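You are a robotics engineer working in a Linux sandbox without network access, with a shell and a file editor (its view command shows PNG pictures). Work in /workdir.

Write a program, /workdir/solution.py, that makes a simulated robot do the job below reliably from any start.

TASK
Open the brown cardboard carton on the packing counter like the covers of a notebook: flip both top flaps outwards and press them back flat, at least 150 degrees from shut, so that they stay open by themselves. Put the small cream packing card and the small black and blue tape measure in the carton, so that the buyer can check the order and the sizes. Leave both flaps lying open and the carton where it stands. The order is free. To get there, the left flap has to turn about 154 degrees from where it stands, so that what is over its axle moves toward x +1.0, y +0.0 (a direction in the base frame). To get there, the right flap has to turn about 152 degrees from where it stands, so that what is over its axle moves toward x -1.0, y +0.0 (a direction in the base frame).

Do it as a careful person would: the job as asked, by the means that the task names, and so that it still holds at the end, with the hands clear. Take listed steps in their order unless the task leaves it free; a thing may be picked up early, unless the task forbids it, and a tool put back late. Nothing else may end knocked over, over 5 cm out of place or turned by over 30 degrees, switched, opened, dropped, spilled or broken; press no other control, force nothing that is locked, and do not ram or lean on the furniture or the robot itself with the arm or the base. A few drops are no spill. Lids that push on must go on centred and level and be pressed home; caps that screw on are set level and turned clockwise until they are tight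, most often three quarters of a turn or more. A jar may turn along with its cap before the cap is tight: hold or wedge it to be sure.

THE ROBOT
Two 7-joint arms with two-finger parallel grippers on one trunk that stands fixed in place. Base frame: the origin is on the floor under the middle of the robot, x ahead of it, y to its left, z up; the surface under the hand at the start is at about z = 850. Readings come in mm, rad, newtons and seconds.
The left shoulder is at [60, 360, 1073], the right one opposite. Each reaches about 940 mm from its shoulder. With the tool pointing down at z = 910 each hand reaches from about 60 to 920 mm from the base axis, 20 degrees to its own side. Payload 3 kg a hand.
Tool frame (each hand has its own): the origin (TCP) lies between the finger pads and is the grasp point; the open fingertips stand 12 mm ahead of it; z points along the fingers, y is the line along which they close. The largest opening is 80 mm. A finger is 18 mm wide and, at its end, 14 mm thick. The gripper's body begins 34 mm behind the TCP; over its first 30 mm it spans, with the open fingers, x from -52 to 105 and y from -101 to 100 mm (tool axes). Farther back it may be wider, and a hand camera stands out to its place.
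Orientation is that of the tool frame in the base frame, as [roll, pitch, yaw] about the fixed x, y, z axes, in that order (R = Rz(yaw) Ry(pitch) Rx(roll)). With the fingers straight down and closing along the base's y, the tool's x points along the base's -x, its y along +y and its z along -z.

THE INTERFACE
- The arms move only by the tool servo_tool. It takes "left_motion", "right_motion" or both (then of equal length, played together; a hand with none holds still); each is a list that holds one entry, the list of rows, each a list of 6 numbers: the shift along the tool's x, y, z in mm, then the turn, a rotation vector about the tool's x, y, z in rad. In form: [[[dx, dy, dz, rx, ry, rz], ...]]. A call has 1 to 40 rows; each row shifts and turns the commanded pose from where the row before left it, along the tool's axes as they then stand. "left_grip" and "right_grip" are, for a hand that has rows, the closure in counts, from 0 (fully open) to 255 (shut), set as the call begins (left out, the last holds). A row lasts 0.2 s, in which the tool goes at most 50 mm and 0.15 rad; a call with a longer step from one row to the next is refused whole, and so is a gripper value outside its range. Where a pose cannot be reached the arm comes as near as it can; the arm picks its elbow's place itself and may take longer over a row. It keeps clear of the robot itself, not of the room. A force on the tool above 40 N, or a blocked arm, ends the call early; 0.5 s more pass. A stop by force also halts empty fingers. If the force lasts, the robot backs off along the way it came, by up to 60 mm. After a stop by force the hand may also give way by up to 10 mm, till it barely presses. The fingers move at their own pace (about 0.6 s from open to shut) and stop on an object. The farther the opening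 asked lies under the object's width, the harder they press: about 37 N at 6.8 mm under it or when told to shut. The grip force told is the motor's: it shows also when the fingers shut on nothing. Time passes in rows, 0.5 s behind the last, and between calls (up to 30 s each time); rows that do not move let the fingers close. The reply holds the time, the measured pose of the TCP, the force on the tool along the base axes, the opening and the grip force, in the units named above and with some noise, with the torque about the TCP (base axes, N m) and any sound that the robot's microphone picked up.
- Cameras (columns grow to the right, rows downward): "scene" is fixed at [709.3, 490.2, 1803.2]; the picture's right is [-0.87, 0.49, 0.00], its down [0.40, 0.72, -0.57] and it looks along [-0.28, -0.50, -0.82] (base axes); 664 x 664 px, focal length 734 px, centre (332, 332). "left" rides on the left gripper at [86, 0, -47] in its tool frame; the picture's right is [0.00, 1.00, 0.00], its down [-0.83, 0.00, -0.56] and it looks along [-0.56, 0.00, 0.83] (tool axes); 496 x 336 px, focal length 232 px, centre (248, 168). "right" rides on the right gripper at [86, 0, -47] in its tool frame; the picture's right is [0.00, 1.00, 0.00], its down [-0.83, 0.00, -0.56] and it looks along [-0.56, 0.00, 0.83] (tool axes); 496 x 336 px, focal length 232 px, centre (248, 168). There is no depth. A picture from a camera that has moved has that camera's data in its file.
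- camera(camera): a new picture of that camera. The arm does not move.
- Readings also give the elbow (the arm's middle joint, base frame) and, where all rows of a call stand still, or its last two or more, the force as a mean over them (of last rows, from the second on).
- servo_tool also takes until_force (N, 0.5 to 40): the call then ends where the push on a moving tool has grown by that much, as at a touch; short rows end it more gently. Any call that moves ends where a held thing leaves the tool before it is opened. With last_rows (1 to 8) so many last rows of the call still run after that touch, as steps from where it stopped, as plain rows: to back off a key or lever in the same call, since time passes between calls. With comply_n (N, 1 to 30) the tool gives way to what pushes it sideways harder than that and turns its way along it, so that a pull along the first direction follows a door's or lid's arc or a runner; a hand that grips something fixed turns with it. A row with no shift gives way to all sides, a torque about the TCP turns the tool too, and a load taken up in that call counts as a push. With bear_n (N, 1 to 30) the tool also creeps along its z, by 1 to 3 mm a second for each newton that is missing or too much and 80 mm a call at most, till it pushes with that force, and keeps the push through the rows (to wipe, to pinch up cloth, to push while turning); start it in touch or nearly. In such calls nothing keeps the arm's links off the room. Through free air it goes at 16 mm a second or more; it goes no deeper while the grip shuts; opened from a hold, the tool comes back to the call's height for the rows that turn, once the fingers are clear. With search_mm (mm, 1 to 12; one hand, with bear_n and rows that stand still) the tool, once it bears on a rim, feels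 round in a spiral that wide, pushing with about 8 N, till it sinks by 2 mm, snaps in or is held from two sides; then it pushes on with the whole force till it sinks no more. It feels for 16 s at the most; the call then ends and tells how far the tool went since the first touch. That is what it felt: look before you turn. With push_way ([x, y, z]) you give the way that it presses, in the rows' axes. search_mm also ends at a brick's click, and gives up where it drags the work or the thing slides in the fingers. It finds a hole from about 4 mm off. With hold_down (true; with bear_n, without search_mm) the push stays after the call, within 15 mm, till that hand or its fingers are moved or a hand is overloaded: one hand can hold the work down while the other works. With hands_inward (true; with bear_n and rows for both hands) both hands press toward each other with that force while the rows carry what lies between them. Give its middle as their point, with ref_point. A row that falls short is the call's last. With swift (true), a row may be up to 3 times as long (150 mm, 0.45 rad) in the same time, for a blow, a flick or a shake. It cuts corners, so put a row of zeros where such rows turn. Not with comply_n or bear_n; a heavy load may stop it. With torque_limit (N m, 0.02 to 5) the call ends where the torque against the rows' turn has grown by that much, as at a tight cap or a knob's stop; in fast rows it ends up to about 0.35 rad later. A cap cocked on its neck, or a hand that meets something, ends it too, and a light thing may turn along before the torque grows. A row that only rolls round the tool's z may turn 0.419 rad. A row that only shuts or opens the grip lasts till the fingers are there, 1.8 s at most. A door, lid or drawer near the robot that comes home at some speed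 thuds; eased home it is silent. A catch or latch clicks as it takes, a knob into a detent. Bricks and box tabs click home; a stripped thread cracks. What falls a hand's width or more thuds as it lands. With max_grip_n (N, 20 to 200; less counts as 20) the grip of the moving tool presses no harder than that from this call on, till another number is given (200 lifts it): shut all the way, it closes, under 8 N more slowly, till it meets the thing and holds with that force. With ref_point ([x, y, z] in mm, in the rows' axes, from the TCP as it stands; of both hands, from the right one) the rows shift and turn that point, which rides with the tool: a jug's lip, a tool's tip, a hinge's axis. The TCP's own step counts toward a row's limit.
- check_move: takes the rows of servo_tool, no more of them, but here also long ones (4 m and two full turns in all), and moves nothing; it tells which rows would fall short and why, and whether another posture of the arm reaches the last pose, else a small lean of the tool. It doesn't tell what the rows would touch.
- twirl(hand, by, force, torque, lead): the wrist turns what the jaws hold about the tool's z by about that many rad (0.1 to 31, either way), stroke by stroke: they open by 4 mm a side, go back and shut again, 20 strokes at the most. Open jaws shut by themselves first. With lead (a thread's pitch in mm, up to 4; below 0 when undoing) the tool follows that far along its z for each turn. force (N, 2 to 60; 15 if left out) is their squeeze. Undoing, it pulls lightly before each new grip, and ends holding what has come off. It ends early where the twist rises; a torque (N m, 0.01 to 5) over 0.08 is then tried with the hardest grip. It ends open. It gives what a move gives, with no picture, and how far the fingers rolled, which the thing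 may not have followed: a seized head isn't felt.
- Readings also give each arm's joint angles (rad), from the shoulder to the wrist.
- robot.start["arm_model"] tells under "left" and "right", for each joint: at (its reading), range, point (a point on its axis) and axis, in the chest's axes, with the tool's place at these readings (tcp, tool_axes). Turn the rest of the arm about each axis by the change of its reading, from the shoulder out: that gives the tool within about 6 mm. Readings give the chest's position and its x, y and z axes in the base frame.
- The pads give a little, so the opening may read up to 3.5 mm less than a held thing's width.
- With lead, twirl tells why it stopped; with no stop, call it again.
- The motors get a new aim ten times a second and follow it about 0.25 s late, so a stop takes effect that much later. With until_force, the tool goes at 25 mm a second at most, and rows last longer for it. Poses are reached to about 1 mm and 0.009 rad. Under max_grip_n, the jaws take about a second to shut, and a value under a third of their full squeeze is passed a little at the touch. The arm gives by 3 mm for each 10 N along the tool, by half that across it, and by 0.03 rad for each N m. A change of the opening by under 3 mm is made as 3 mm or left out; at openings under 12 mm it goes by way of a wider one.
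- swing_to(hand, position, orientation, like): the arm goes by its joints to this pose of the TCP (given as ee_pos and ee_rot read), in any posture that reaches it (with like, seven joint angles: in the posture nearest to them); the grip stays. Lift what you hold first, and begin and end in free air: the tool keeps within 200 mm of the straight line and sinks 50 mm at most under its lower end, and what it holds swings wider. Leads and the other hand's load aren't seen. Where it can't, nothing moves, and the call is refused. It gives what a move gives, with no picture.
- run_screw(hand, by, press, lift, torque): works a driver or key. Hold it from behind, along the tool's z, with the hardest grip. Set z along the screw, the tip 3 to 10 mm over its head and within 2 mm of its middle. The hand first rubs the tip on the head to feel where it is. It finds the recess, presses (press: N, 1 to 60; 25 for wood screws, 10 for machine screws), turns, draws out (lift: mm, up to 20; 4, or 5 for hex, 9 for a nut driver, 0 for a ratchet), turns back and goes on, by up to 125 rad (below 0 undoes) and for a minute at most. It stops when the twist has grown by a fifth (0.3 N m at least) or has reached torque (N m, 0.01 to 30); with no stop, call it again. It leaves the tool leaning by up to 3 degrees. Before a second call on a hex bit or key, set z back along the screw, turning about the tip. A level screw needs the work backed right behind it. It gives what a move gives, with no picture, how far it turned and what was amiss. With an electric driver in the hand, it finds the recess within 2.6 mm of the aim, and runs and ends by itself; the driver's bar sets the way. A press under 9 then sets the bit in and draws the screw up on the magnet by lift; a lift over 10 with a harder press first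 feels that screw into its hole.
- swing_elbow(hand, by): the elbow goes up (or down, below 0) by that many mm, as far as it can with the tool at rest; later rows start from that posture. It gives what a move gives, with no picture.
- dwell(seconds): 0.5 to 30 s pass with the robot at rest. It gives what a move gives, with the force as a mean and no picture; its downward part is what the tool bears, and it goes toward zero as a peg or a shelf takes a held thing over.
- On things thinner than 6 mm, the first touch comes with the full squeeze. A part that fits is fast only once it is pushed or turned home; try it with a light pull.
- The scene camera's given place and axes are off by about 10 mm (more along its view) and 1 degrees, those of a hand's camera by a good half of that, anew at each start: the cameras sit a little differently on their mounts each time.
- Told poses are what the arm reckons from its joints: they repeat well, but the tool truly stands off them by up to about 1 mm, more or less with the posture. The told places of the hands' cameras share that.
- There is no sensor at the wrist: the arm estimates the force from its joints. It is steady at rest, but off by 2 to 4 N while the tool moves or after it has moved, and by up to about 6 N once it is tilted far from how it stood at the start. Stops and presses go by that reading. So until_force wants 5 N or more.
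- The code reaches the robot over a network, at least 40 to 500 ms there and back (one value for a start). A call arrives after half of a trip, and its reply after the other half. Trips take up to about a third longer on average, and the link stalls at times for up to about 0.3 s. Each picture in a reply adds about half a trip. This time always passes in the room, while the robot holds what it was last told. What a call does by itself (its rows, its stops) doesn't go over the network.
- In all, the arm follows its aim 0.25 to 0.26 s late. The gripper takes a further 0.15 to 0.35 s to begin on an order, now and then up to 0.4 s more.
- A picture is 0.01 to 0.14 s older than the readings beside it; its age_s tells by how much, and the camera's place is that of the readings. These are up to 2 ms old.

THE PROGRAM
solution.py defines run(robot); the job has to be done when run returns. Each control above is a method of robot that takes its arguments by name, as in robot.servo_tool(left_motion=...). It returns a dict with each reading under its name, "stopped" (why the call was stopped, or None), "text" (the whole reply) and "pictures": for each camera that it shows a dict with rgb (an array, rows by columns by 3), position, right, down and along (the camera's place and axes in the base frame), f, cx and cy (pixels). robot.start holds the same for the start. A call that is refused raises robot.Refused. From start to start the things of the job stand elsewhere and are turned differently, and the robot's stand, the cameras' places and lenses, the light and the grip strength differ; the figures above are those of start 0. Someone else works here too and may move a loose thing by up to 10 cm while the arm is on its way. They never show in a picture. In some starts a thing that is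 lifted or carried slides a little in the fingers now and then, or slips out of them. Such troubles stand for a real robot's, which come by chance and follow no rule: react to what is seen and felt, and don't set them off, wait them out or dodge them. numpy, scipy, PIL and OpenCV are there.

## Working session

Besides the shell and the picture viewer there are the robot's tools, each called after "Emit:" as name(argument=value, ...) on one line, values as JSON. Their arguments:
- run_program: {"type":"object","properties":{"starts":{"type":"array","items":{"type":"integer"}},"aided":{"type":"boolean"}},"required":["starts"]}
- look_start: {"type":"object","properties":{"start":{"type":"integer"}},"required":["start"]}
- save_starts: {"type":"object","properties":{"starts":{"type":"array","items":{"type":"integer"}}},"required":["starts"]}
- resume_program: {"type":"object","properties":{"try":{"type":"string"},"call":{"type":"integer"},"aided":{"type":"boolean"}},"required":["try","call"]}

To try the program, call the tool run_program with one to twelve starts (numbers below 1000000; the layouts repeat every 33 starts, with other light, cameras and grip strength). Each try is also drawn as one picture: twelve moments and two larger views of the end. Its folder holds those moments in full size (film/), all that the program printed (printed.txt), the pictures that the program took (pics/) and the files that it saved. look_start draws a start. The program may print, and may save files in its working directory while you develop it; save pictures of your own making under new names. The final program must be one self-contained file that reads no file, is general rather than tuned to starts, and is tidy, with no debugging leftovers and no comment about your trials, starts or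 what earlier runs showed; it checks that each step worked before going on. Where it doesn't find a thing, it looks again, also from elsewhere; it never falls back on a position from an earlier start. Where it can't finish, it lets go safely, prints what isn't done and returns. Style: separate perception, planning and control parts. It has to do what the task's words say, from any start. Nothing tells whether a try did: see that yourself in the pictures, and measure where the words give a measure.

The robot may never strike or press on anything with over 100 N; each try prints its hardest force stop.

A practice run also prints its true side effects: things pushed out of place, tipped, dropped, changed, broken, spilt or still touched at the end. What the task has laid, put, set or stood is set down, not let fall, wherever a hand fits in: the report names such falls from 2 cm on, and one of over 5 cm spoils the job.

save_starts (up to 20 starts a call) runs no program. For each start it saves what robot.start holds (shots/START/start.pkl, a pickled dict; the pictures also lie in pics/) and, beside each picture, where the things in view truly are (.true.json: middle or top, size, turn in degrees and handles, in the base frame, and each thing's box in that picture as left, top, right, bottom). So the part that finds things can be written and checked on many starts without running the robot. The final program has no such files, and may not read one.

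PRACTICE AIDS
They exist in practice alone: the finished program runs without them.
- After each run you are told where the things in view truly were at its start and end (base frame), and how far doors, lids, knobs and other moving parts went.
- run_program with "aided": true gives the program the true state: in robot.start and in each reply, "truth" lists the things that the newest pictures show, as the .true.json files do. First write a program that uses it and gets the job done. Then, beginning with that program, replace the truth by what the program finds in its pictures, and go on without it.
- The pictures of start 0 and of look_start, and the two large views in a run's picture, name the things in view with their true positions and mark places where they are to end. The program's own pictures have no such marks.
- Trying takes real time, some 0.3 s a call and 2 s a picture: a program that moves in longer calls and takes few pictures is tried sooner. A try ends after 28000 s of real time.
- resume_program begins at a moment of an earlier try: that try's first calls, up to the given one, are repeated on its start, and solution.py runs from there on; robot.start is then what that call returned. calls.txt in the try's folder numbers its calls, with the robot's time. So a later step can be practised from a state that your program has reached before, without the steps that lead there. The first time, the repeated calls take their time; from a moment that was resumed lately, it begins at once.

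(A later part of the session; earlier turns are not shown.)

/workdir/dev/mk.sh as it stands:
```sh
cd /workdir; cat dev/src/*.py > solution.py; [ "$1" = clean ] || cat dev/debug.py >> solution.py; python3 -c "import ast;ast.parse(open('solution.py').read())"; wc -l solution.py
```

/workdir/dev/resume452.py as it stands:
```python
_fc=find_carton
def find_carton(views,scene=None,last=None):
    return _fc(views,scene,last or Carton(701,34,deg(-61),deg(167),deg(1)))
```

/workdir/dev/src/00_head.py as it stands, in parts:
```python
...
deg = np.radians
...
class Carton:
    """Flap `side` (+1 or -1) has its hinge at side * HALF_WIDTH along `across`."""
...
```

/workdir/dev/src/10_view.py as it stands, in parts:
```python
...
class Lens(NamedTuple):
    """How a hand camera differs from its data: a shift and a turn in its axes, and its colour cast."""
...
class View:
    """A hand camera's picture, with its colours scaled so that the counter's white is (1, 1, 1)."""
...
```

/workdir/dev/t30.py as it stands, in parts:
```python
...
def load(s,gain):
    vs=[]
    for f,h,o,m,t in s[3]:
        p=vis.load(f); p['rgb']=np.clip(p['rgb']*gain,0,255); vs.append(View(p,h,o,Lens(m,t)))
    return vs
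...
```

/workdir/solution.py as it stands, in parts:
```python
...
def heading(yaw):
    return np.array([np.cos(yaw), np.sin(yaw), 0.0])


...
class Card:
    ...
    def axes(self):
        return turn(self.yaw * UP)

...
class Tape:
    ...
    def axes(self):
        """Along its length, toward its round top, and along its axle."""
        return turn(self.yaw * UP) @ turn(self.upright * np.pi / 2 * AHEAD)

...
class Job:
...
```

```bash
cd /workdir; d=$(ls -d runs/*_start452 | tail -1); echo $d; sed -n 1,75p $d/log.txt | cut -c1-200
```

```text
runs/099_start452
    [0] find_carton 12 [702.   32.9 -61.3 166.5   1.2] 0.4s
    [1] find_bottle 12 [1001.7  100. ] true None 0.1s
    [2] find_card 12 [ 611.8 -419.8  850.5] -0  0.7s
    [3] find_tape 12 [808.3 349.7 866. ] 262 False 5.3s
put_tape
    plan left [804.6 324.3 939.5] z [0.05, 0.34, -0.94] cost 791 room 13 open 80 20.7s
      #17 121.6 l 14 [804.2 326.2 940.1] F [-1.2, 4.5, 0.7] w 80.1 q [ 0.1  0.8  0.1  1.3 -0.5  1.1 -1.4] ez 1244.9 
    [4] find_tape 1 [808.7 349.1 866. ] 263 False 0.1s
    plan left [805.7 323.6 939.5] z [0.04, 0.34, -0.94] cost 791 room 13 open 80 2.4s
      #20 123.9 l 1 [805.8 323.1 940.4] F [-1.2, 5.2, 0.8] w 80.1 q [ 0.1  0.8  0.1  1.3 -0.5  1.1 -1.4] ez 1242.0 
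      #21 127.5 l 6 [809.  349.5 867.8] F [0.4, 3.2, 1.8] w 80.1 q [ 0.   0.9  0.1  1.3 -0.5  1.  -1.3] ez 1214.0 
    [5] find_tape 1 [816.8 367.5 883.5] 119 True 0.6s
  SETBACK the tape is not where it was
      #23 130.4 l 7 [807.5 342.1 947. ] F [-0.2, 2.1, 0.6] w 80.1 q [ 0.   0.8  0.1  1.3 -0.5  1.1 -1.4] ez 1245.2 
      #25 134.0 l 14 [ 532.4  331.1 1299.8] F [-0.9, 0.7, -0.7] w 80.1 q [-0.1 -0.3  0.1  1.8  0.1  1.5 -0.9] ez 1399.1 
      #26 136.1 l 3 [ 532.4  331.  1299.9] F [-1.1, 1.0, -0.6] w 0.0 q [-0.1 -0.3  0.1  1.8  0.1  1.5 -0.9] ez 1399.1 
      #28 138.0 r 6 [ 533.4 -264.6 1300.6] F [-0.9, 2.5, -0.7] w 0.0 q [ 0.5 -0.3 -0.3  1.8 -0.1  1.5 -0.7] ez 1398.9 
take_stock
    [6] find_carton 2 [702.3  32.9 -61.4 166.3   1.3] 0.1s
    [7] find_tape 2 [807.  349.3 866. ] 265 False 0.1s
    [8] find_card 2 [ 612.3 -420.2  850.5] 0  0.1s
    [9] find_bottle 2 [1004.2   94.9] true None 0.2s
put_tape
    plan left [809.3 374.9 939.5] z [-0.03, -0.34, -0.94] cost 837 room 28 open 80 5.3s
      #32 147.8 l 22 [809.1 373.9 938.3] F [1.4, 1.4, -1.2] w 80.1 q [-0.1  0.8  0.   1.2  0.3  1.2  1.3] ez 1222.9 
    [10] find_tape 1 [808.9 348.2 866. ] 264 False 0.1s
    plan left [811.6 373.7 939.5] z [-0.04, -0.34, -0.94] cost 837 room 28 open 80 2.2s
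      #35 149.9 l 1 [811.8 374.2 939.6] F [1.2, 0.5, -1.6] w 80.1 q [-0.1  0.8  0.   1.1  0.3  1.3  1.2] ez 1220.0 
      #36 153.5 l 6 [809.6 347.9 869.3] F [1.5, 0.6, -2.0] w 80.1 q [-0.1  0.9  0.   1.2  0.4  1.1  1.2] ez 1200.0 
    [11] find_tape 1 [809.1 348.2 866. ] 265 False 0.1s
      #38 155.9 l 3 [809.5 348.  869.5] F [2.0, 0.9, -3.1] w 66.9 q [-0.1  0.9  0.   1.2  0.4  1.1  1.2] ez 1201.1 
    plan left [808.9 348.2 881. ] z [-0.04, -0.34, -0.94] cost 0 room 28 open 80 0.7s
      #40 157.9 l 6 [811.  373.5 939.3] F [0.2, -0.1, -5.3] w 66.9 q [-0.1  0.8  0.   1.1  0.3  1.2  1.2] ez 1221.9 
      check row 3: joint 7 at its end (1 is at the shoulder); short by 19.0 mm and 0.122 rad; another 
      check row 3: joint 7 at its end (1 is at the shoulder); short by 8.0 mm and 0.052 rad; another p
    plan left [ 802.9   24.  1018. ] z [0.3, 0.16, -0.94] cost 692 room 6 open 80 2.3s
      #44 166.9 l 40 [ 802.    44.4 1089.9] F [-0.4, 3.4, -1.2] w 66.9 q [ 0.3  0.8  0.4  0.9 -0.6  1.3 -1.8] ez 1230.0 
      #45 168.5 l 5 [ 801.5   24.7 1019. ] F [-0.6, 2.0, -2.8] w 66.9 q [ 0.3  0.9  0.4  0.9 -0.6  1.2 -2. ] ez 1209.0 
      #46 170.7 l 8 [803.1  24.2 982.6] F [-1.8, 2.9, -1.7] w 66.9 q [ 0.3  0.9  0.4  1.  -0.6  1.1 -1.9] ez 1200.8 
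      #47 175.6 l 21 [803.3  23.3 947.9] F [-1.1, 0.9, -0.5] w 66.9 q [ 0.3  1.   0.3  1.  -0.6  1.1 -1.9] ez 1188.8 stopped in row 21 (left hand): the force on the tool changed by as much as was aske
      #48 177.2 l 3 [803.   23.3 947.3] F [-1.2, 0.5, 0.7] w 79.8 q [ 0.3  1.   0.3  1.  -0.6  1.1 -1.9] ez 1188.8 
      #49 178.8 l 5 [ 781.5   12.8 1014.4] F [-1.5, 1.6, 0.6] w 79.8 q [ 0.3  0.8  0.4  1.1 -0.6  1.2 -1.9] ez 1226.7 
    [12] find_tape 1 [806.3  19.7 945. ] 30 False 0.4s
      #52 183.7 l 18 [ 530.7  331.2 1297.6] F [0.6, -0.4, -0.5] w 79.8 q [-0.1 -0.3  0.2  1.8  0.1  1.5 -1. ] ez 1399.1 
      #53 185.9 l 3 [ 530.8  330.9 1297.7] F [0.7, 0.2, -0.6] w 0.0 q [-0.1 -0.3  0.2  1.8  0.1  1.5 -1. ] ez 1399.1 
take_stock
    [13] find_carton 2 [702.4  33.1 -61.4 166.6   1.2] 0.1s
    [14] find_tape 2 [807.4  23.5 945. ] 30 False 0.1s
    [15] find_card 2 [ 612.3 -419.8  850.5] 0  0.1s
    [16] find_bottle 2 [1002.4   97.2] true None 0.1s
open_flap -1
    plan right [ 649.7  -16.4 1066. ] z [-0.24, 0.44, -0.87] cost 84 room 26 open 0 1.4s
      #57 192.2 r 22 [ 650.   -17.  1065.6] F [-1.0, 1.5, -2.3] w 0.0 q [ 0.5  0.5 -0.2  1.5  0.6  1.3  1.3] ez 1319.0 
    [17] find_carton 1 [700.3  33.4 -61.9 166.6   1.2] 0.0s
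    plan right [ 647.1  -15.7 1066. ] z [-0.24, 0.44, -0.87] cost 84 room 28 open 0 0.9s
      #60 193.6 r 1 [ 646.6  -15.4 1065.8] F [-1.1, 0.2, 0.0] w 0.0 q [ 0.5  0.5 -0.2  1.5  0.6  1.3  1.3] ez 1322.1 
      #61 194.8 r 3 [647.  -15.5 978.9] F [-0.9, -0.5, 0.8] w 0.0 q [ 0.6  0.5 -0.2  1.6  0.5  1.1  1.3] ez 1309.0 
      #62 197.0 r 8 [646.5 -14.  944.1] F [-0.1, -1.1, 0.5] w 0.0 q [ 0.6  0.6 -0.2  1.6  0.5  1.   1.2] ez 1299.1 
      #63 198.2 r 3 [639.7  -2.4 943.9] F [-1.3, -1.9, 3.7] w 0.0 q [ 0.6  0.6 -0.2  1.6  0.5  1.   1.3] ez 1299.1 
      #64 203.0 r 21 [556.  155.2 979.4] F [0.6, -0.1, 0.9] w 0.0 q [0.6 0.6 0.  1.6 0.9 1.1 1.2] ez 1293.1 
      #65 204.0 r 2 [555.2 158.  972. ] F [-0.2, -0.2, -0.4] w 0.0 q [0.6 0.6 0.  1.6 0.9 1.  1.2] ez 1289.9 
      #66 205.2 r 3 [ 554.1  158.  1062.5] F [-0.4, 0.8, 0.1] w 0.0 q [0.6 0.5 0.  1.5 0.9 1.1 1.3] ez 1315.1 
      #68 210.3 r 22 [ 533.2 -265.5 1299.1] F [-2.1, 2.0, -0.5] w 0.0 q [ 0.4 -0.3 -0.2  1.8 -0.   1.5 -0.7] ez 1399.0 
take_stock
    [18] find_carton 2 [699.3  38.4 -62.2 169.1 166.8] 0.1s
    [19] find_tape 2 [804.8  24.3 945. ] 32 False 0.0s
    [20] find_card 2 [ 612.5 -420.1  850.5] 0  0.0s
    [21] find_bottle 2 [1002.6   97.1] true None 0.0s
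put_tape
    plan left [ 788.    51.2 1016. ] z [0.22, -0.36, -0.91] cost 370 room 31 open 80 4.6s
      #72 217.2 l 14 [ 787.6   52.2 1015. ] F [0.3, 0.1, -2.3] w 79.5 q [ 0.1  0.7  0.3  1.4  0.1  0.8 -0.7] ez 1271.9 
    [22] find_tape 1 [800.3  25.4 945. ] 32 False 0.1s
    plan left [ 783.3   52.1 1016. ] z [0.23, -0.36, -0.91] cost 370 room 32 open 80 4.8s
      #75 220.5 l 1 [ 783.5   52.4 1016.3] F [-0.6, -0.4, -2.1] w 79.5 q [ 0.1  0.7  0.3  1.4  0.1  0.8 -0.7] ez 1276.1 
      #76 224.1 l 6 [799.9  24.8 947.3] F [0.5, 0.9, -1.2] w 79.5 q [ 0.2  0.8  0.3  1.3  0.1  0.7 -0.7] ez 1227.9 
```

```bash
cd /workdir; cat > dev/force452.py <<'E'
_tg=tape_grasps
def tape_grasps(scene):
    for g in _tg(scene):
        if scene.snags or abs(g.legs[1][0].axes[:,1]@heading(scene.tape.yaw))>.7: yield g._replace(room=max(g.room,10) if g.room>-3 else g.room)
_sl=Job.steps_left
def _steps(self):
    if self.tape_set_down or self.tries["put the tape measure in"]>=3: return []
    return [("put the tape measure in",self.put_tape)]
Job.steps_left=_steps
E
sh dev/mk.sh; cat dev/resume.py dev/resume452.py dev/force452.py >> solution.py
```

```text
2190 solution.py
```

Emit:
resume_program(try="095_start452", call=47)

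```text
start 452: the program ran to its end; ended at 161 s after 44 calls; force stops 0; side effects: none; picture: runs/100_start452/film.png
truly, at the start (base frame, mm): left flap middle [727.0, -14.0, 952.0], turned to 10.8 degrees (shut 0.0, open 170.0); right flap middle [669.0, 95.0, 954.0], turned to 12.9 degrees (shut 0.0, open 170.0); packing card middle [610.0, -420.0, 850.0], turned -90.0 degrees; unsealed red-marked Brivenn t-shirt carton middle [698.0, 40.0, 895.0], turned 118.0 degrees; tape measure middle [807.0, 304.0, 883.0], turned -58.0 degrees; bagged t-shirt middle [695.0, 41.0, 917.0]; rubber stamp middle [780.0, -330.0, 889.0], turned -90.0 degrees; bagged t-shirt middle [698.0, 41.0, 892.0]
truly, at the end (base frame, mm): left flap middle [785.0, -120.0, 953.0], turned to 167.7 degrees (shut 0.0, open 170.0); right flap middle [672.0, 87.0, 941.0], turned to -0.0 degrees (shut 0.0, open 170.0); packing card middle [610.0, -420.0, 850.0], turned -90.0 degrees; unsealed red-marked Brivenn t-shirt carton middle [701.0, 34.0, 895.0], turned 119.0 degrees; tape measure middle [802.0, 26.0, 944.0], turned -151.0 degrees
truly, parts that move: left flap turns from 0 (shut) to 170 (open) degrees: 10.8 at the start, 10.8 to 167.7 on the way, 167.7 at the end; right flap turns from 0 (shut) to 170 (open) degrees: 12.9 at the start, -0 to 12.9 on the way, -0 at the end; iron heat dial turns from 0 (shut) to 270 (open) degrees: 0 at the start, 0 to 0 on the way, 0 at the end; top packing counter drawer slides from 0 (shut) to 488 (open) mm: 0 at the start, 0 to 0 on the way, 0 at the end
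Done.
```

```bash
cd /workdir; d=$(ls -d runs/*_start452 | tail -1); echo $d; sed -n 1,75p $d/log.txt | cut -c1-220
```

```text
runs/100_start452
    [0] find_carton 12 [702.   33.2 -61.3 166.9   1. ] 0.5s
    [1] find_bottle 12 [1000.4   99.6] true None 0.2s
    [2] find_card 12 [ 611.5 -419.6  850.5] -0  1.0s
    [3] find_tape 12 [808.3 349.5 866. ] 262 False 5.5s
put_tape
    plan left [765.7 355.7 930.4] z [0.57, -0.08, -0.82] cost 900 room 10 open 80 17.7s
      #17 121.3 l 22 [765.6 357.6 931.9] F [0.0, 2.1, -1.1] w 80.1 q [-0.3  0.5  0.3  2.  -0.3  0.  -3.1] ez 1307.9 
    [4] find_tape 1 [808.7 348.4 866. ] 263 False 0.1s
    plan left [766.  353.5 930.4] z [0.57, -0.07, -0.82] cost 889 room 10 open 80 2.3s
      #20 123.4 l 1 [766.4 353.8 929.8] F [0.4, 1.7, -0.8] w 80.1 q [-0.3  0.5  0.3  2.  -0.3  0.  -3.1] ez 1307.8 
      #21 127.1 l 5 [804.2 348.5 876.7] F [1.2, 1.4, 0.3] w 80.1 q [-0.2  0.7  0.2  1.8 -0.3  0.  -3. ] ez 1260.0 stopped in row 5 (left hand): the force on the tool changed by as much as was asked; the commanded pose no
      #22 127.9 l 1 [802.4 348.3 877. ] F [1.7, 1.9, -0.5] w 80.1 q [-0.2  0.7  0.2  1.8 -0.3  0.  -3. ] ez 1260.0 
    [5] find_tape 1 [807.3 346.1 866. ] 205 False 0.4s
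      #24 130.4 l 3 [802.4 348.4 877.1] F [0.9, 1.8, -1.3] w 71.7 q [-0.2  0.7  0.2  1.8 -0.3  0.  -3. ] ez 1260.9 
    plan left [802.4 348.3 889. ] z [0.57, -0.07, -0.82] cost 0 room 10 open 80 0.8s
      #26 132.1 l 5 [765.3 353.2 930.5] F [0.7, 0.2, -3.8] w 71.7 q [-0.3  0.5  0.3  2.  -0.3  0.  -3. ] ez 1308.0 
    plan left [ 798.9   29.5 1026. ] z [0.28, -0.5, -0.82] cost 765 room 24 open 80 0.5s
      #28 136.8 l 20 [ 798.9   30.5 1026.5] F [0.0, -0.5, -3.9] w 71.7 q [-0.4  1.   1.1  1.4 -0.6  0.7 -3.6] ez 1209.0 
      #29 139.0 l 8 [798.6  28.3 991. ] F [-0.3, -0.2, -4.6] w 71.7 q [-0.3  1.   1.   1.4 -0.6  0.6 -3.6] ez 1196.9 
      #30 143.8 l 21 [798.3  30.2 955.6] F [0.9, -0.1, -1.5] w 71.7 q [-0.3  1.1  1.   1.4 -0.7  0.6 -3.6] ez 1175.0 stopped in row 21 (left hand): the force on the tool changed by as much as was asked; the commanded pos
      #31 145.2 l 3 [798.3  30.2 955.7] F [0.9, 0.1, -1.0] w 80.1 q [-0.3  1.1  1.   1.4 -0.7  0.6 -3.6] ez 1175.0 
      #32 146.9 l 5 [ 779.1   64.7 1013.2] F [0.1, 0.0, -4.1] w 80.1 q [-0.5  1.   1.1  1.5 -0.7  0.7 -3.6] ez 1215.9 
    [6] find_tape 1 [801.4  24.3 945. ] 208 False 0.1s
      check row 2: joint 7 at its end (1 is at the shoulder); short by 72.0 mm and 0.471 rad; another 
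      #36 154.1 l 30 [ 533.6  331.2 1300.2] F [-0.7, -0.1, -1.7] w 80.1 q [-1.2 -0.6  0.9  1.8  0.5  1.7 -1.3] ez 1362.0 
      #37 156.9 l 0 [ 533.6  331.  1300.6] F [-0.9, 2.1, -0.1] w 80.1 q [ 0.  -0.3  0.   1.8  0.   1.5 -0.9] ez 1399.0 
      #38 158.7 l 3 [ 533.5  331.2 1300.6] F [-0.8, 2.2, -0.1] w 0.0 q [ 0.  -0.3  0.   1.8  0.   1.5 -0.9] ez 1399.0 
      #40 161.0 r 6 [ 532.4 -264.6 1300.7] F [1.1, 1.8, -0.8] w 0.0 q [ 0.5 -0.3 -0.3  1.8 -0.1  1.5 -0.7] ez 1399.2 
take_stock
    [7] find_carton 2 [702.6  33.1 -61.4 166.8   1. ] 0.1s
    [8] find_tape 2 [803.9  25.  945. ] 207 False 0.1s
    [9] find_card 2 [ 611.8 -420.   850.5] 0  0.1s
    [10] find_bottle 2 [1000.8   97.4] true None 0.2s
END {'all': 42, 'servo_tool': 19, 'camera': 15, 'check_move': 7, 'swing_to': 1} 146s
```

```bash
cd /workdir; sh dev/mk.sh clean; awk 'length>120' solution.py | wc -l; grep -n "dev only\|_log\|pickle\|open(" solution.py; diff dev/old/solution_093.py solution.py; cp solution.py dev/old/solution_101.py; cp -r dev/src dev/old/src_101; md5sum solution.py
```

```text
2097 solution.py
0
326a327
>     snags: tuple = ()               # the grasps on whose way a finger came down on something
992a994
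> SNAGGED = 300.0                 # the cost of bringing the fingers down again where they were stopped
1299c1301
<         grips, leans = [(0, TAPE_HEIGHT, 17, 0), (1, TAPE_LENGTH, 19, 40)], deg([0, 20, -25, 35, 55])
---
>         grips, leans = [(0, TAPE_HEIGHT, 19, 0), (1, TAPE_LENGTH, 19, 40)], deg([0, 20, -25, 35, 55])
1304a1307,1308
>         snags = sum(np.linalg.norm(snag.position - grasp.position) < 25 and abs(snag.axes[:, 1] @ axes[:, 1]) > 0.9
>                     for snag in scene.snags)
1307c1311
<             yield Plan(hand, legs, opening, cost + 60 * abs(lean) + 15 * twist, room)
---
>             yield Plan(hand, legs, opening, cost + SNAGGED * snags + 60 * abs(lean) + 15 * twist, room)
1708a1713
> SHALLOW = 15.0          # how far short of its grasp the hand may stop, and still get a hold of the tape measure
1958c1963
<         pick = self.approach("tape", partial(tape_picks, scene, to_stow))
---
>         pick = self.straddle_tape(self.approach("tape", partial(tape_picks, scene, to_stow)))
1960,1961d1964
<         self.make_way(OTHER[hand], grasp.position)
<         arms.move(hand, [grasp], SLOW, until_force=GUARD)
1980a1984,1999
> 
>     def straddle_tape(self, pick):
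>         """Bring the fingers down beside the tape measure; gives the plan with the grasp that they got to.
> 
>         If one meets something low, as a cloth beside the case, a shallower hold will do.
>         """
>         arms, hand, (grasp,) = self.arms, pick.hand, pick.legs[1]
>         self.make_way(OTHER[hand], grasp.position)
>         touched = arms.feel(hand, [grasp], SLOW, until_force=GUARD)
>         if arms.pose(hand).distance(grasp) > SHALLOW:
>             self.scene.snags += (grasp,)
>             raise Setback("the fingers did not get down beside the tape measure")
>         if touched:
>             arms.move(hand, [arms.pose(hand).shifted(-2 * grasp.axes[:, 2])], GENTLE)
>             return pick._replace(legs=[pick.legs[0], [arms.pose(hand)]])
>         return pick
a967ee41b42351142640a46020500962  solution.py
```

Emit:
run_program(starts=[462,463,464,465,466,467,468,469,470,471,485])

```text
start 462: the program ran to its end; ended at 332 s after 199 calls; force stops 0; side effects: none; picture: runs/101_start462/film.png
truly, at the start (base frame, mm): left flap middle [582.0, 100.0, 952.0], turned to 10.8 degrees (shut 0.0, open 170.0); right flap middle [458.0, 100.0, 954.0], turned to 12.9 degrees (shut 0.0, open 170.0); packing card middle [410.0, -320.0, 850.0], turned -90.0 degrees; unsealed red-marked Brivenn t-shirt carton middle [520.0, 100.0, 895.0], turned -180.0 degrees; tape measure middle [413.0, 384.0, 883.0], turned -16.0 degrees; rubber stamp middle [580.0, -230.0, 889.0], turned -90.0 degrees; lid middle [800.0, 200.0, 1060.0], turned -90.0 degrees; bagged t-shirt middle [518.0, 98.0, 917.0]; bagged t-shirt middle [519.0, 101.0, 892.0]; ink pad middle [760.0, -220.0, 858.0], turned -90.0 degrees
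truly, at the end (base frame, mm): left flap middle [697.0, 100.0, 954.0], turned to 167.1 degrees (shut 0.0, open 170.0); right flap middle [347.0, 100.0, 952.0], turned to 168.7 degrees (shut 0.0, open 170.0); packing card middle [487.0, -65.0, 888.0], turned 0.0 degrees; unsealed red-marked Brivenn t-shirt carton middle [522.0, 100.0, 895.0], turned -180.0 degrees; tape measure middle [521.0, 260.0, 887.0], turned 1.0 degrees; rubber stamp middle [580.0, -230.0, 889.0], turned -90.0 degrees
truly, parts that move: left flap turns from 0 (shut) to 170 (open) degrees: 10.8 at the start, 3 to 167.1 on the way, 167.1 at the end; right flap turns from 0 (shut) to 170 (open) degrees: 12.9 at the start, 12.9 to 168.7 on the way, 168.7 at the end; cash box key turns from 0 (shut) to 90 (open) degrees: 0 at the start, 0 to 0 on the way, 0 at the end; cash box lid turns from 0 (shut) to 105 (open) degrees: -0 at the start, -0 to -0 on the way, -0 at the end; top packing counter drawer slides from 0 (shut) to 488 (open) mm: 0 at the start, 0 to 0 on the way, 0 at the end
open the far flap: the carton is not where it was
put the card in: the card is not where it was
put the card in: the card did not come to the edge
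Done.

start 463: the program ran to its end; ended at 365 s after 185 calls; force stops 0; side effects: none; picture: runs/101_start463/film.png
truly, at the start (base frame, mm): left flap middle [599.0, 110.0, 952.0], turned to 10.8 degrees (shut 0.0, open 170.0); right flap middle [475.0, 102.0, 954.0], turned to 12.9 degrees (shut 0.0, open 170.0); packing card middle [410.0, -320.0, 850.0], turned -90.0 degrees; unsealed red-marked Brivenn t-shirt carton middle [537.0, 106.0, 895.0], turned -176.0 degrees; tape measure middle [332.0, 260.0, 883.0], turned 47.0 degrees; lid middle [800.0, 200.0, 1060.0], turned -90.0 degrees; rubber stamp middle [580.0, -230.0, 889.0], turned -90.0 degrees; bagged t-shirt middle [535.0, 104.0, 917.0]; bagged t-shirt middle [536.0, 107.0, 892.0]
truly, at the end (base frame, mm): left flap middle [722.0, 109.0, 958.0], turned to 162.6 degrees (shut 0.0, open 170.0); right flap middle [374.0, 121.0, 955.0], turned to 165.3 degrees (shut 0.0, open 170.0); packing card middle [509.0, -50.0, 889.0], turned -2.0 degrees; unsealed red-marked Brivenn t-shirt carton middle [548.0, 115.0, 895.0], turned 178.0 degrees; tape measure middle [554.0, 277.0, 887.0], turned -3.0 degrees; rubber stamp middle [580.0, -230.0, 889.0], turned -90.0 degrees
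truly, parts that move: left flap turns from 0 (shut) to 170 (open) degrees: 10.8 at the start, 10.4 to 166.7 on the way, 162.6 at the end; right flap turns from 0 (shut) to 170 (open) degrees: 12.9 at the start, -0 to 165.3 on the way, 165.3 at the end; cash box key turns from 0 (shut) to 90 (open) degrees: 0 at the start, 0 to 0 on the way, 0 at the end; cash box lid turns from 0 (shut) to 105 (open) degrees: -0 at the start, -0 to -0 on the way, -0 at the end; iron heat dial turns from 0 (shut) to 270 (open) degrees: 0 at the start, 0 to 0 on the way, 0 at the end; top packing counter drawer slides from 0 (shut) to 488 (open) mm: 0 at the start, 0 to 0 on the way, 0 at the end
put the tape measure in: the tape is not where it was
put the card in: the card is not where it was
Done.

start 464: the program ran to its end; ended at 235 s after 134 calls; force stops 0; side effects: none; picture: runs/101_start464/film.png
truly, at the start (base frame, mm): left flap middle [582.0, 50.0, 952.0], turned to 10.8 degrees (shut 0.0, open 170.0); right flap middle [458.0, 50.0, 954.0], turned to 12.9 degrees (shut 0.0, open 170.0); packing card middle [410.0, -370.0, 850.0], turned -90.0 degrees; unsealed red-marked Brivenn t-shirt carton middle [520.0, 50.0, 895.0], turned -180.0 degrees; tape measure middle [469.0, 274.0, 883.0], turned 171.0 degrees; lid middle [800.0, 150.0, 1060.0], turned -90.0 degrees; water bottle middle [800.0, 150.0, 956.0], turned -90.0 degrees; iron plug middle [885.0, 490.0, 1050.0], turned -90.0 degrees; rubber stamp middle [580.0, -280.0, 889.0], turned -90.0 degrees; tumbler middle [800.0, 270.0, 896.0], turned -90.0 degrees; bagged t-shirt middle [518.0, 48.0, 917.0]; pen pot middle [810.0, 410.0, 899.0], turned -90.0 degrees; bagged t-shirt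 middle [519.0, 51.0, 892.0]; bagged t-shirt middle [520.0, 53.0, 867.0]
truly, at the end (base frame, mm): left flap middle [695.0, 51.0, 954.0], turned to 166.8 degrees (shut 0.0, open 170.0); right flap middle [345.0, 51.0, 953.0], turned to 168.3 degrees (shut 0.0, open 170.0); packing card middle [525.0, -114.0, 888.0], turned 0.0 degrees; unsealed red-marked Brivenn t-shirt carton middle [520.0, 51.0, 895.0], turned -180.0 degrees; tape measure middle [519.0, 211.0, 887.0], turned 3.0 degrees; rubber stamp middle [580.0, -280.0, 889.0], turned -90.0 degrees
truly, parts that move: left flap turns from 0 (shut) to 170 (open) degrees: 10.8 at the start, 2.5 to 166.8 on the way, 166.8 at the end; right flap turns from 0 (shut) to 170 (open) degrees: 12.9 at the start, 12.9 to 168.3 on the way, 168.3 at the end; cash box key turns from 0 (shut) to 90 (open) degrees: 0 at the start, 0 to 0 on the way, 0 at the end; cash box lid turns from 0 (shut) to 105 (open) degrees: -0 at the start, -0 to -0 on the way, -0 at the end; top packing counter drawer slides from 0 (shut) to 488 (open) mm: 0 at the start, 0 to 0 on the way, 0 at the end
put the tape measure in: the tape is not where it was
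Done.

start 465: the program ran to its end; ended at 336 s after 149 calls; force stops 0; side effects: none; picture: runs/101_start465/film.png
truly, at the start (base frame, mm): left flap middle [667.0, 60.0, 952.0], turned to 10.8 degrees (shut 0.0, open 170.0); right flap middle [543.0, 56.0, 954.0], turned to 12.9 degrees (shut 0.0, open 170.0); packing card middle [460.0, -370.0, 850.0], turned -90.0 degrees; unsealed red-marked Brivenn t-shirt carton middle [605.0, 58.0, 895.0], turned -178.0 degrees; tape measure middle [425.0, 362.0, 883.0], turned 119.0 degrees; bagged t-shirt middle [603.0, 56.0, 917.0]
truly, at the end (base frame, mm): left flap middle [778.0, 67.0, 951.0], turned to 170.0 degrees (shut 0.0, open 170.0); right flap middle [429.0, 50.0, 956.0], turned to 165.2 degrees (shut 0.0, open 170.0); packing card middle [619.0, -106.0, 888.0], turned 3.0 degrees; unsealed red-marked Brivenn t-shirt carton middle [603.0, 59.0, 895.0], turned -177.0 degrees; tape measure middle [595.0, 223.0, 887.0], turned 3.0 degrees; rubber stamp middle [630.0, -280.0, 889.0], turned -90.0 degrees
truly, parts that move: left flap turns from 0 (shut) to 170 (open) degrees: 10.8 at the start, 10.8 to 170 on the way, 170 at the end; right flap turns from 0 (shut) to 170 (open) degrees: 12.9 at the start, 0 to 165.2 on the way, 165.2 at the end; cash box key turns from 0 (shut) to 90 (open) degrees: 0 at the start, 0 to 0 on the way, 0 at the end; cash box lid turns from 0 (shut) to 105 (open) degrees: -0 at the start, -0 to -0 on the way, -0 at the end; top packing counter drawer slides from 0 (shut) to 488 (open) mm: 0 at the start, 0 to 0 on the way, 0 at the end
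Done.

start 466: the program ran to its end; ended at 232 s after 140 calls; force stops 0; side effects: none; picture: runs/101_start466/film.png
truly, at the start (base frame, mm): left flap middle [596.0, 57.0, 952.0], turned to 10.8 degrees (shut 0.0, open 170.0); right flap middle [472.0, 63.0, 954.0], turned to 12.9 degrees (shut 0.0, open 170.0); packing card middle [410.0, -420.0, 850.0], turned -90.0 degrees; unsealed red-marked Brivenn t-shirt carton middle [534.0, 60.0, 895.0], turned 177.0 degrees; tape measure middle [344.0, 210.0, 883.0], turned 18.0 degrees; rubber stamp middle [580.0, -330.0, 889.0], turned -90.0 degrees; lid middle [800.0, 100.0, 1060.0], turned -90.0 degrees; ink pad middle [760.0, -320.0, 858.0], turned -90.0 degrees; tape dispenser middle [810.0, -120.0, 886.0], turned -90.0 degrees; iron plug middle [885.0, 440.0, 1050.0], turned -90.0 degrees; bagged t-shirt middle [532.0, 58.0, 917.0]; bagged t-shirt middle [533.0, 61.0, 892.0]; water bottle middle [800.0, 100.0, 956.0], turned -90.0 degrees; bagged t-shirt middle [534.0, 63.0, 867.0]; pen pot middle [810.0, 360.0, 899.0], turned -90.0 degrees; tumbler middle [800.0, 220.0, 896.0], turned -90.0 degrees
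truly, at the end (base frame, mm): left flap middle [707.0, 50.0, 954.0], turned to 166.6 degrees (shut 0.0, open 170.0); right flap middle [358.0, 70.0, 955.0], turned to 166.0 degrees (shut 0.0, open 170.0); packing card middle [530.0, -93.0, 892.0], turned -4.0 degrees; unsealed red-marked Brivenn t-shirt carton middle [533.0, 60.0, 895.0], turned 177.0 degrees; tape measure middle [541.0, 222.0, 887.0], turned -3.0 degrees; rubber stamp middle [580.0, -330.0, 889.0], turned -90.0 degrees
truly, parts that move: left flap turns from 0 (shut) to 170 (open) degrees: 10.8 at the start, 10.8 to 166.6 on the way, 166.6 at the end; right flap turns from 0 (shut) to 170 (open) degrees: 12.9 at the start, -0 to 166 on the way, 166 at the end; cash box key turns from 0 (shut) to 90 (open) degrees: 0 at the start, 0 to 0 on the way, 0 at the end; cash box lid turns from 0 (shut) to 105 (open) degrees: -0 at the start, -0 to -0 on the way, -0 at the end; iron heat dial turns from 0 (shut) to 270 (open) degrees: 0 at the start, 0 to 0 on the way, 0 at the end; top packing counter drawer slides from 0 (shut) to 488 (open) mm: 0 at the start, 0 to 0 on the way, 0 at the end
Done.

start 467: the program ran to its end; ended at 219 s after 118 calls; force stops 0; side effects: none; picture: runs/101_start467/film.png
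truly, at the start (base frame, mm): left flap middle [632.0, 68.0, 952.0], turned to 10.8 degrees (shut 0.0, open 170.0); right flap middle [532.0, -6.0, 954.0], turned to 12.9 degrees (shut 0.0, open 170.0); packing card middle [460.0, -370.0, 850.0], turned -90.0 degrees; unsealed red-marked Brivenn t-shirt carton middle [582.0, 31.0, 895.0], turned -144.0 degrees; tape measure middle [638.0, 382.0, 883.0], turned 116.0 degrees; lid middle [850.0, 150.0, 1060.0], turned -90.0 degrees; rubber stamp middle [630.0, -280.0, 889.0], turned -90.0 degrees; bagged t-shirt middle [582.0, 28.0, 917.0]; water bottle middle [850.0, 150.0, 956.0], turned -90.0 degrees
truly, at the end (base frame, mm): left flap middle [724.0, 135.0, 956.0], turned to 165.1 degrees (shut 0.0, open 170.0); right flap middle [442.0, -72.0, 951.0], turned to 169.8 degrees (shut 0.0, open 170.0); packing card middle [662.0, -115.0, 888.0], turned 36.0 degrees; unsealed red-marked Brivenn t-shirt carton middle [583.0, 32.0, 895.0], turned -144.0 degrees; tape measure middle [486.0, 163.0, 887.0], turned 37.0 degrees; rubber stamp middle [630.0, -280.0, 889.0], turned -90.0 degrees
truly, parts that move: left flap turns from 0 (shut) to 170 (open) degrees: 10.8 at the start, 2.6 to 165.1 on the way, 165.1 at the end; right flap turns from 0 (shut) to 170 (open) degrees: 12.9 at the start, 12.9 to 169.8 on the way, 169.8 at the end; cash box key turns from 0 (shut) to 90 (open) degrees: 0 at the start, 0 to 0 on the way, 0 at the end; cash box lid turns from 0 (shut) to 105 (open) degrees: -0 at the start, -0 to -0 on the way, -0 at the end; top packing counter drawer slides from 0 (shut) to 488 (open) mm: 0 at the start, 0 to 0 on the way, 0 at the end; iron heat dial turns from 0 (shut) to 270 (open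) degrees: 0 at the start, 0 to 0 on the way, 0 at the end
Done.

start 468: the program ran to its end; ended at 313 s after 141 calls; force stops 0; side effects: none; picture: runs/101_start468/film.png
truly, at the start (base frame, mm): left flap middle [645.0, 139.0, 952.0], turned to 10.8 degrees (shut 0.0, open 170.0); right flap middle [615.0, 19.0, 954.0], turned to 12.9 degrees (shut 0.0, open 170.0); packing card middle [510.0, -370.0, 850.0], turned -90.0 degrees; unsealed red-marked Brivenn t-shirt carton middle [630.0, 79.0, 895.0], turned -104.0 degrees; tape measure middle [633.0, 372.0, 883.0], turned 65.0 degrees; lid middle [900.0, 150.0, 1060.0], turned -90.0 degrees; bagged t-shirt middle [631.0, 77.0, 917.0]; bagged t-shirt middle [629.0, 79.0, 892.0]; bagged t-shirt middle [627.0, 80.0, 867.0]; rubber stamp middle [680.0, -280.0, 889.0], turned -90.0 degrees; water bottle middle [900.0, 150.0, 956.0], turned -90.0 degrees
truly, at the end (base frame, mm): left flap middle [671.0, 249.0, 955.0], turned to 166.2 degrees (shut 0.0, open 170.0); right flap middle [589.0, -91.0, 953.0], turned to 168.1 degrees (shut 0.0, open 170.0); packing card middle [479.0, 94.0, 890.0], turned 76.0 degrees; unsealed red-marked Brivenn t-shirt carton middle [630.0, 79.0, 895.0], turned -104.0 degrees; tape measure middle [787.0, 41.0, 887.0], turned 77.0 degrees
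truly, parts that move: left flap turns from 0 (shut) to 170 (open) degrees: 10.8 at the start, 3.3 to 166.2 on the way, 166.2 at the end; right flap turns from 0 (shut) to 170 (open) degrees: 12.9 at the start, 12.9 to 168.1 on the way, 168.1 at the end; cash box key turns from 0 (shut) to 90 (open) degrees: 0 at the start, 0 to 0 on the way, 0 at the end; top packing counter drawer slides from 0 (shut) to 488 (open) mm: 0 at the start, 0 to 0 on the way, 0 at the end; iron heat dial turns from 0 (shut) to 270 (open) degrees: 0 at the start, 0 to 0 on the way, 0 at the end; cash box lid turns from 0 (shut) to 105 (open) degrees: -0 at the start, -0 to -0 on the way, -0 at the end
Done.

start 469: the program ran to its end; ended at 302 s after 165 calls; force stops 0; side effects: none; picture: runs/101_start469/film.png
truly, at the start (base frame, mm): left flap middle [648.0, 66.0, 952.0], turned to 10.8 degrees (shut 0.0, open 170.0); right flap middle [531.0, 108.0, 954.0], turned to 12.9 degrees (shut 0.0, open 170.0); packing card middle [460.0, -370.0, 850.0], turned -90.0 degrees; unsealed red-marked Brivenn t-shirt carton middle [590.0, 87.0, 895.0], turned 161.0 degrees; tape measure middle [541.0, 390.0, 883.0], turned -151.0 degrees; lid middle [850.0, 150.0, 1060.0], turned -90.0 degrees; bagged t-shirt middle [588.0, 86.0, 917.0]
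truly, at the end (base frame, mm): left flap middle [753.0, 29.0, 952.0], turned to 168.9 degrees (shut 0.0, open 170.0); right flap middle [424.0, 146.0, 955.0], turned to 165.9 degrees (shut 0.0, open 170.0); packing card middle [557.0, -78.0, 889.0], turned -19.0 degrees; unsealed red-marked Brivenn t-shirt carton middle [588.0, 87.0, 895.0], turned 160.0 degrees; tape measure middle [642.0, 241.0, 887.0], turned -18.0 degrees; rubber stamp middle [630.0, -280.0, 889.0], turned -90.0 degrees
truly, parts that move: left flap turns from 0 (shut) to 170 (open) degrees: 10.8 at the start, 10.8 to 168.9 on the way, 168.9 at the end; right flap turns from 0 (shut) to 170 (open) degrees: 12.9 at the start, 0.4 to 165.9 on the way, 165.9 at the end; cash box key turns from 0 (shut) to 90 (open) degrees: 0 at the start, 0 to 0 on the way, 0 at the end; cash box lid turns from 0 (shut) to 105 (open) degrees: -0 at the start, -0 to -0 on the way, -0 at the end; iron heat dial turns from 0 (shut) to 270 (open) degrees: 0 at the start, 0 to 0 on the way, 0 at the end; top packing counter drawer slides from 0 (shut) to 488 (open) mm: 0 at the start, 0 to 0 on the way, 0 at the end
put the card in: the card is not where it was
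Done.

start 470: the program ran to its end; ended at 226 s after 118 calls; force stops 0; side effects: none; picture: runs/101_start470/film.png
truly, at the start (base frame, mm): left flap middle [492.0, 30.0, 952.0], turned to 10.8 degrees (shut 0.0, open 170.0); right flap middle [406.0, 119.0, 954.0], turned to 12.9 degrees (shut 0.0, open 170.0); packing card middle [360.0, -370.0, 850.0], turned -90.0 degrees; unsealed red-marked Brivenn t-shirt carton middle [449.0, 74.0, 895.0], turned 134.0 degrees; tape measure middle [640.0, 385.0, 883.0], turned -116.0 degrees; lid middle [750.0, 150.0, 1060.0], turned -90.0 degrees; iron plug middle [835.0, 490.0, 1050.0], turned -90.0 degrees; water bottle middle [750.0, 150.0, 956.0], turned -90.0 degrees; rubber stamp middle [530.0, -280.0, 889.0], turned -90.0 degrees; tumbler middle [750.0, 270.0, 896.0], turned -90.0 degrees; tape dispenser middle [760.0, -70.0, 886.0], turned -90.0 degrees; pen pot middle [760.0, 410.0, 899.0], turned -90.0 degrees; bagged t-shirt middle [446.0, 74.0, 917.0]; ink pad middle [710.0, -270.0, 858.0], turned -90.0 degrees
truly, at the end (base frame, mm): left flap middle [569.0, -51.0, 955.0], turned to 166.2 degrees (shut 0.0, open 170.0); right flap middle [327.0, 202.0, 953.0], turned to 167.9 degrees (shut 0.0, open 170.0); packing card middle [333.0, -42.0, 888.0], turned -46.0 degrees; unsealed red-marked Brivenn t-shirt carton middle [448.0, 75.0, 895.0], turned 134.0 degrees; tape measure middle [565.0, 189.0, 887.0], turned 132.0 degrees
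truly, parts that move: left flap turns from 0 (shut) to 170 (open) degrees: 10.8 at the start, 2.1 to 166.2 on the way, 166.2 at the end; right flap turns from 0 (shut) to 170 (open) degrees: 12.9 at the start, 12.9 to 167.9 on the way, 167.9 at the end; cash box key turns from 0 (shut) to 90 (open) degrees: 0 at the start, 0 to 0 on the way, 0 at the end; cash box lid turns from 0 (shut) to 105 (open) degrees: -0 at the start, -0 to -0 on the way, -0 at the end; top packing counter drawer slides from 0 (shut) to 488 (open) mm: 0 at the start, 0 to 0 on the way, 0 at the end
Done.

start 471: the program ran to its end; ended at 296 s after 130 calls; force stops 0; side effects: none; picture: runs/101_start471/film.png
truly, at the start (base frame, mm): left flap middle [570.0, 160.0, 952.0], turned to 10.8 degrees (shut 0.0, open 170.0); right flap middle [452.0, 120.0, 954.0], turned to 12.9 degrees (shut 0.0, open 170.0); packing card middle [410.0, -270.0, 850.0], turned -90.0 degrees; unsealed red-marked Brivenn t-shirt carton middle [511.0, 140.0, 895.0], turned -161.0 degrees; tape measure middle [523.0, 477.0, 883.0], turned 178.0 degrees; lid middle [800.0, 250.0, 1060.0], turned -90.0 degrees; bagged t-shirt middle [510.0, 138.0, 917.0]; rubber stamp middle [580.0, -180.0, 889.0], turned -90.0 degrees; bagged t-shirt middle [510.0, 140.0, 892.0]; bagged t-shirt middle [510.0, 143.0, 867.0]; water bottle middle [800.0, 250.0, 956.0], turned -90.0 degrees; tumbler middle [800.0, 370.0, 896.0], turned -90.0 degrees; iron plug middle [885.0, 590.0, 1050.0], turned -90.0 degrees; ink pad middle [760.0, -170.0, 858.0], turned -90.0 degrees; pen pot middle [810.0, 510.0, 899.0], turned -90.0 degrees; tape dispenser middle [810.0, 30.0, 886.0], turned -90.0 degrees
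truly, at the end (base frame, mm): left flap middle [679.0, 197.0, 955.0], turned to 165.7 degrees (shut 0.0, open 170.0); right flap middle [348.0, 85.0, 953.0], turned to 168.2 degrees (shut 0.0, open 170.0); packing card middle [560.0, -18.0, 888.0], turned 19.0 degrees; unsealed red-marked Brivenn t-shirt carton middle [514.0, 141.0, 895.0], turned -161.0 degrees; tape measure middle [464.0, 293.0, 887.0], turned -162.0 degrees; rubber stamp middle [580.0, -180.0, 889.0], turned -90.0 degrees
truly, parts that move: left flap turns from 0 (shut) to 170 (open) degrees: 10.8 at the start, 2.9 to 165.7 on the way, 165.7 at the end; right flap turns from 0 (shut) to 170 (open) degrees: 12.9 at the start, 12.9 to 168.2 on the way, 168.2 at the end; cash box key turns from 0 (shut) to 90 (open) degrees: 0 at the start, 0 to 0 on the way, 0 at the end; cash box lid turns from 0 (shut) to 105 (open) degrees: -0 at the start, -0 to -0 on the way, -0 at the end; top packing counter drawer slides from 0 (shut) to 488 (open) mm: 0 at the start, 0 to 0 on the way, 0 at the end
Done.

start 485: the program ran to its end; ended at 260 s after 141 calls; force stops 0; side effects: none; picture: runs/101_start485/film.png
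truly, at the start (base frame, mm): left flap middle [727.0, -15.0, 952.0], turned to 10.8 degrees (shut 0.0, open 170.0); right flap middle [669.0, 95.0, 954.0], turned to 12.9 degrees (shut 0.0, open 170.0); packing card middle [610.0, -420.0, 850.0], turned -90.0 degrees; unsealed red-marked Brivenn t-shirt carton middle [698.0, 40.0, 895.0], turned 118.0 degrees; tape measure middle [807.0, 304.0, 883.0], turned -58.0 degrees; rubber stamp middle [780.0, -330.0, 889.0], turned -90.0 degrees; bagged t-shirt middle [695.0, 41.0, 917.0]
truly, at the end (base frame, mm): left flap middle [779.0, -115.0, 952.0], turned to 168.6 degrees (shut 0.0, open 170.0); right flap middle [617.0, 195.0, 955.0], turned to 165.5 degrees (shut 0.0, open 170.0); packing card middle [555.0, -42.0, 888.0], turned -62.0 degrees; unsealed red-marked Brivenn t-shirt carton middle [698.0, 40.0, 895.0], turned 117.0 degrees; tape measure middle [844.0, 115.0, 887.0], turned -63.0 degrees
truly, parts that move: left flap turns from 0 (shut) to 170 (open) degrees: 10.8 at the start, 10.8 to 168.6 on the way, 168.6 at the end; right flap turns from 0 (shut) to 170 (open) degrees: 12.9 at the start, 0.8 to 165.5 on the way, 165.5 at the end; top packing counter drawer slides from 0 (shut) to 488 (open) mm: 0 at the start, 0 to 0 on the way, 0 at the end; cash box key turns from 0 (shut) to 90 (open) degrees: 0 at the start, 0 to 0 on the way, 0 at the end; cash box lid turns from 0 (shut) to 105 (open) degrees: -0 at the start, -0 to -0 on the way, -0 at the end
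Done.
```

View /workdir/runs/101_start463/film.png

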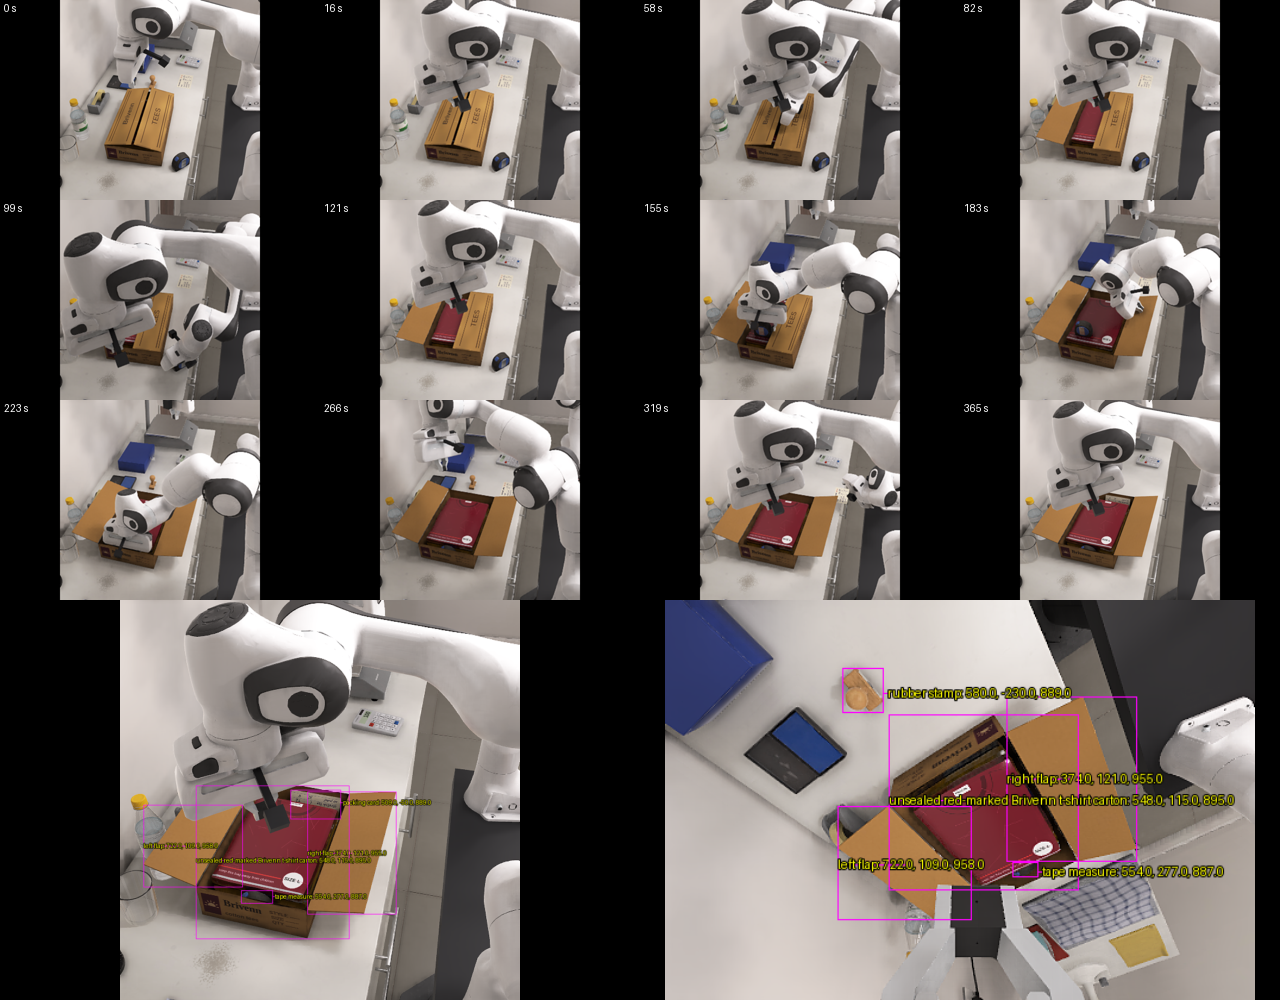

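```bash
cd /workdir; cat > dev/t86.py <<'E'
exec(open('/workdir/dev/rp.py').read())
d='../runs/101_start463'
import json
fs=sorted(f for f in glob.glob(d+'/pics/*.png') if 'scene' not in f)
last=Carton(537,106,deg(4),deg(11),deg(13))
for a,b in zip(fs,fs[1:]):
    if 'left' in a and 'right' in b and int(b.split('/')[-1][:3])-int(a.split('/')[-1][:3])==1 and int(a.split('/')[-1][:3])>16:
        vs=[View(vis.load(a),'left',0.,Lens()),View(vis.load(b),'right',0.,Lens())]
        c=find_carton(vs,None,last)
        if c: last=c; print(a.split('/')[-1],np.array([c.x,c.y,*np.degrees([c.yaw,c.plus_angle,c.minus_angle])]))
print([f.split('/')[-1][:-4] for f in fs])
E
timeout 200 python3 dev/t86.py
```

```text
017_left.png [534.6 104.2   2.5   9.2  14.1]
037_left.png [541.  103.9   3.8 166.3  -0.1]
059_left.png [540.8 103.5   3.7 166.5  -0.1]
087_left.png [552.4 114.2  -1.2 162.5   2.4]
104_left.png [545.6 113.8  -2.1 164.2 161.9]
129_left.png [545.5 113.8  -2.1 164.3 162.1]
146_left.png [545.2 113.7  -2.1 164.4 162. ]
155_left.png [548.5 116.   -2.2 162.1 142. ]
158_left.png [546.5 113.6  -2.1 159.4 163.9]
161_left.png [545.5 114.   -2.1 164.  161.7]
217_left.png [545.3 113.6  -2.1 164.4 162.2]
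['000_left', '000_right', '002_left', '003_right', '006_left', '007_right', '009_left', '010_right', '013_left', '014_right', '017_left', '018_right', '023_right', '037_left', '038_right', '043_right', '050_right', '059_left', '060_right', '064_left', '069_left', '082_left', '087_left', '088_right', '091_left', '104_left', '105_right', '109_left', '113_left', '125_left', '129_left', '130_right', '135_right', '140_right', '146_left', '147_right', '149_right', '151_left', '153_right', '155_left', '156_right', '158_left', '159_right', '161_left', '162_right', '167_right', '172_right', '177_right', '180_right', '185_right', '189_right', '193_right', '198_right', '204_left', '210_right', '217_left', '218_right']
```

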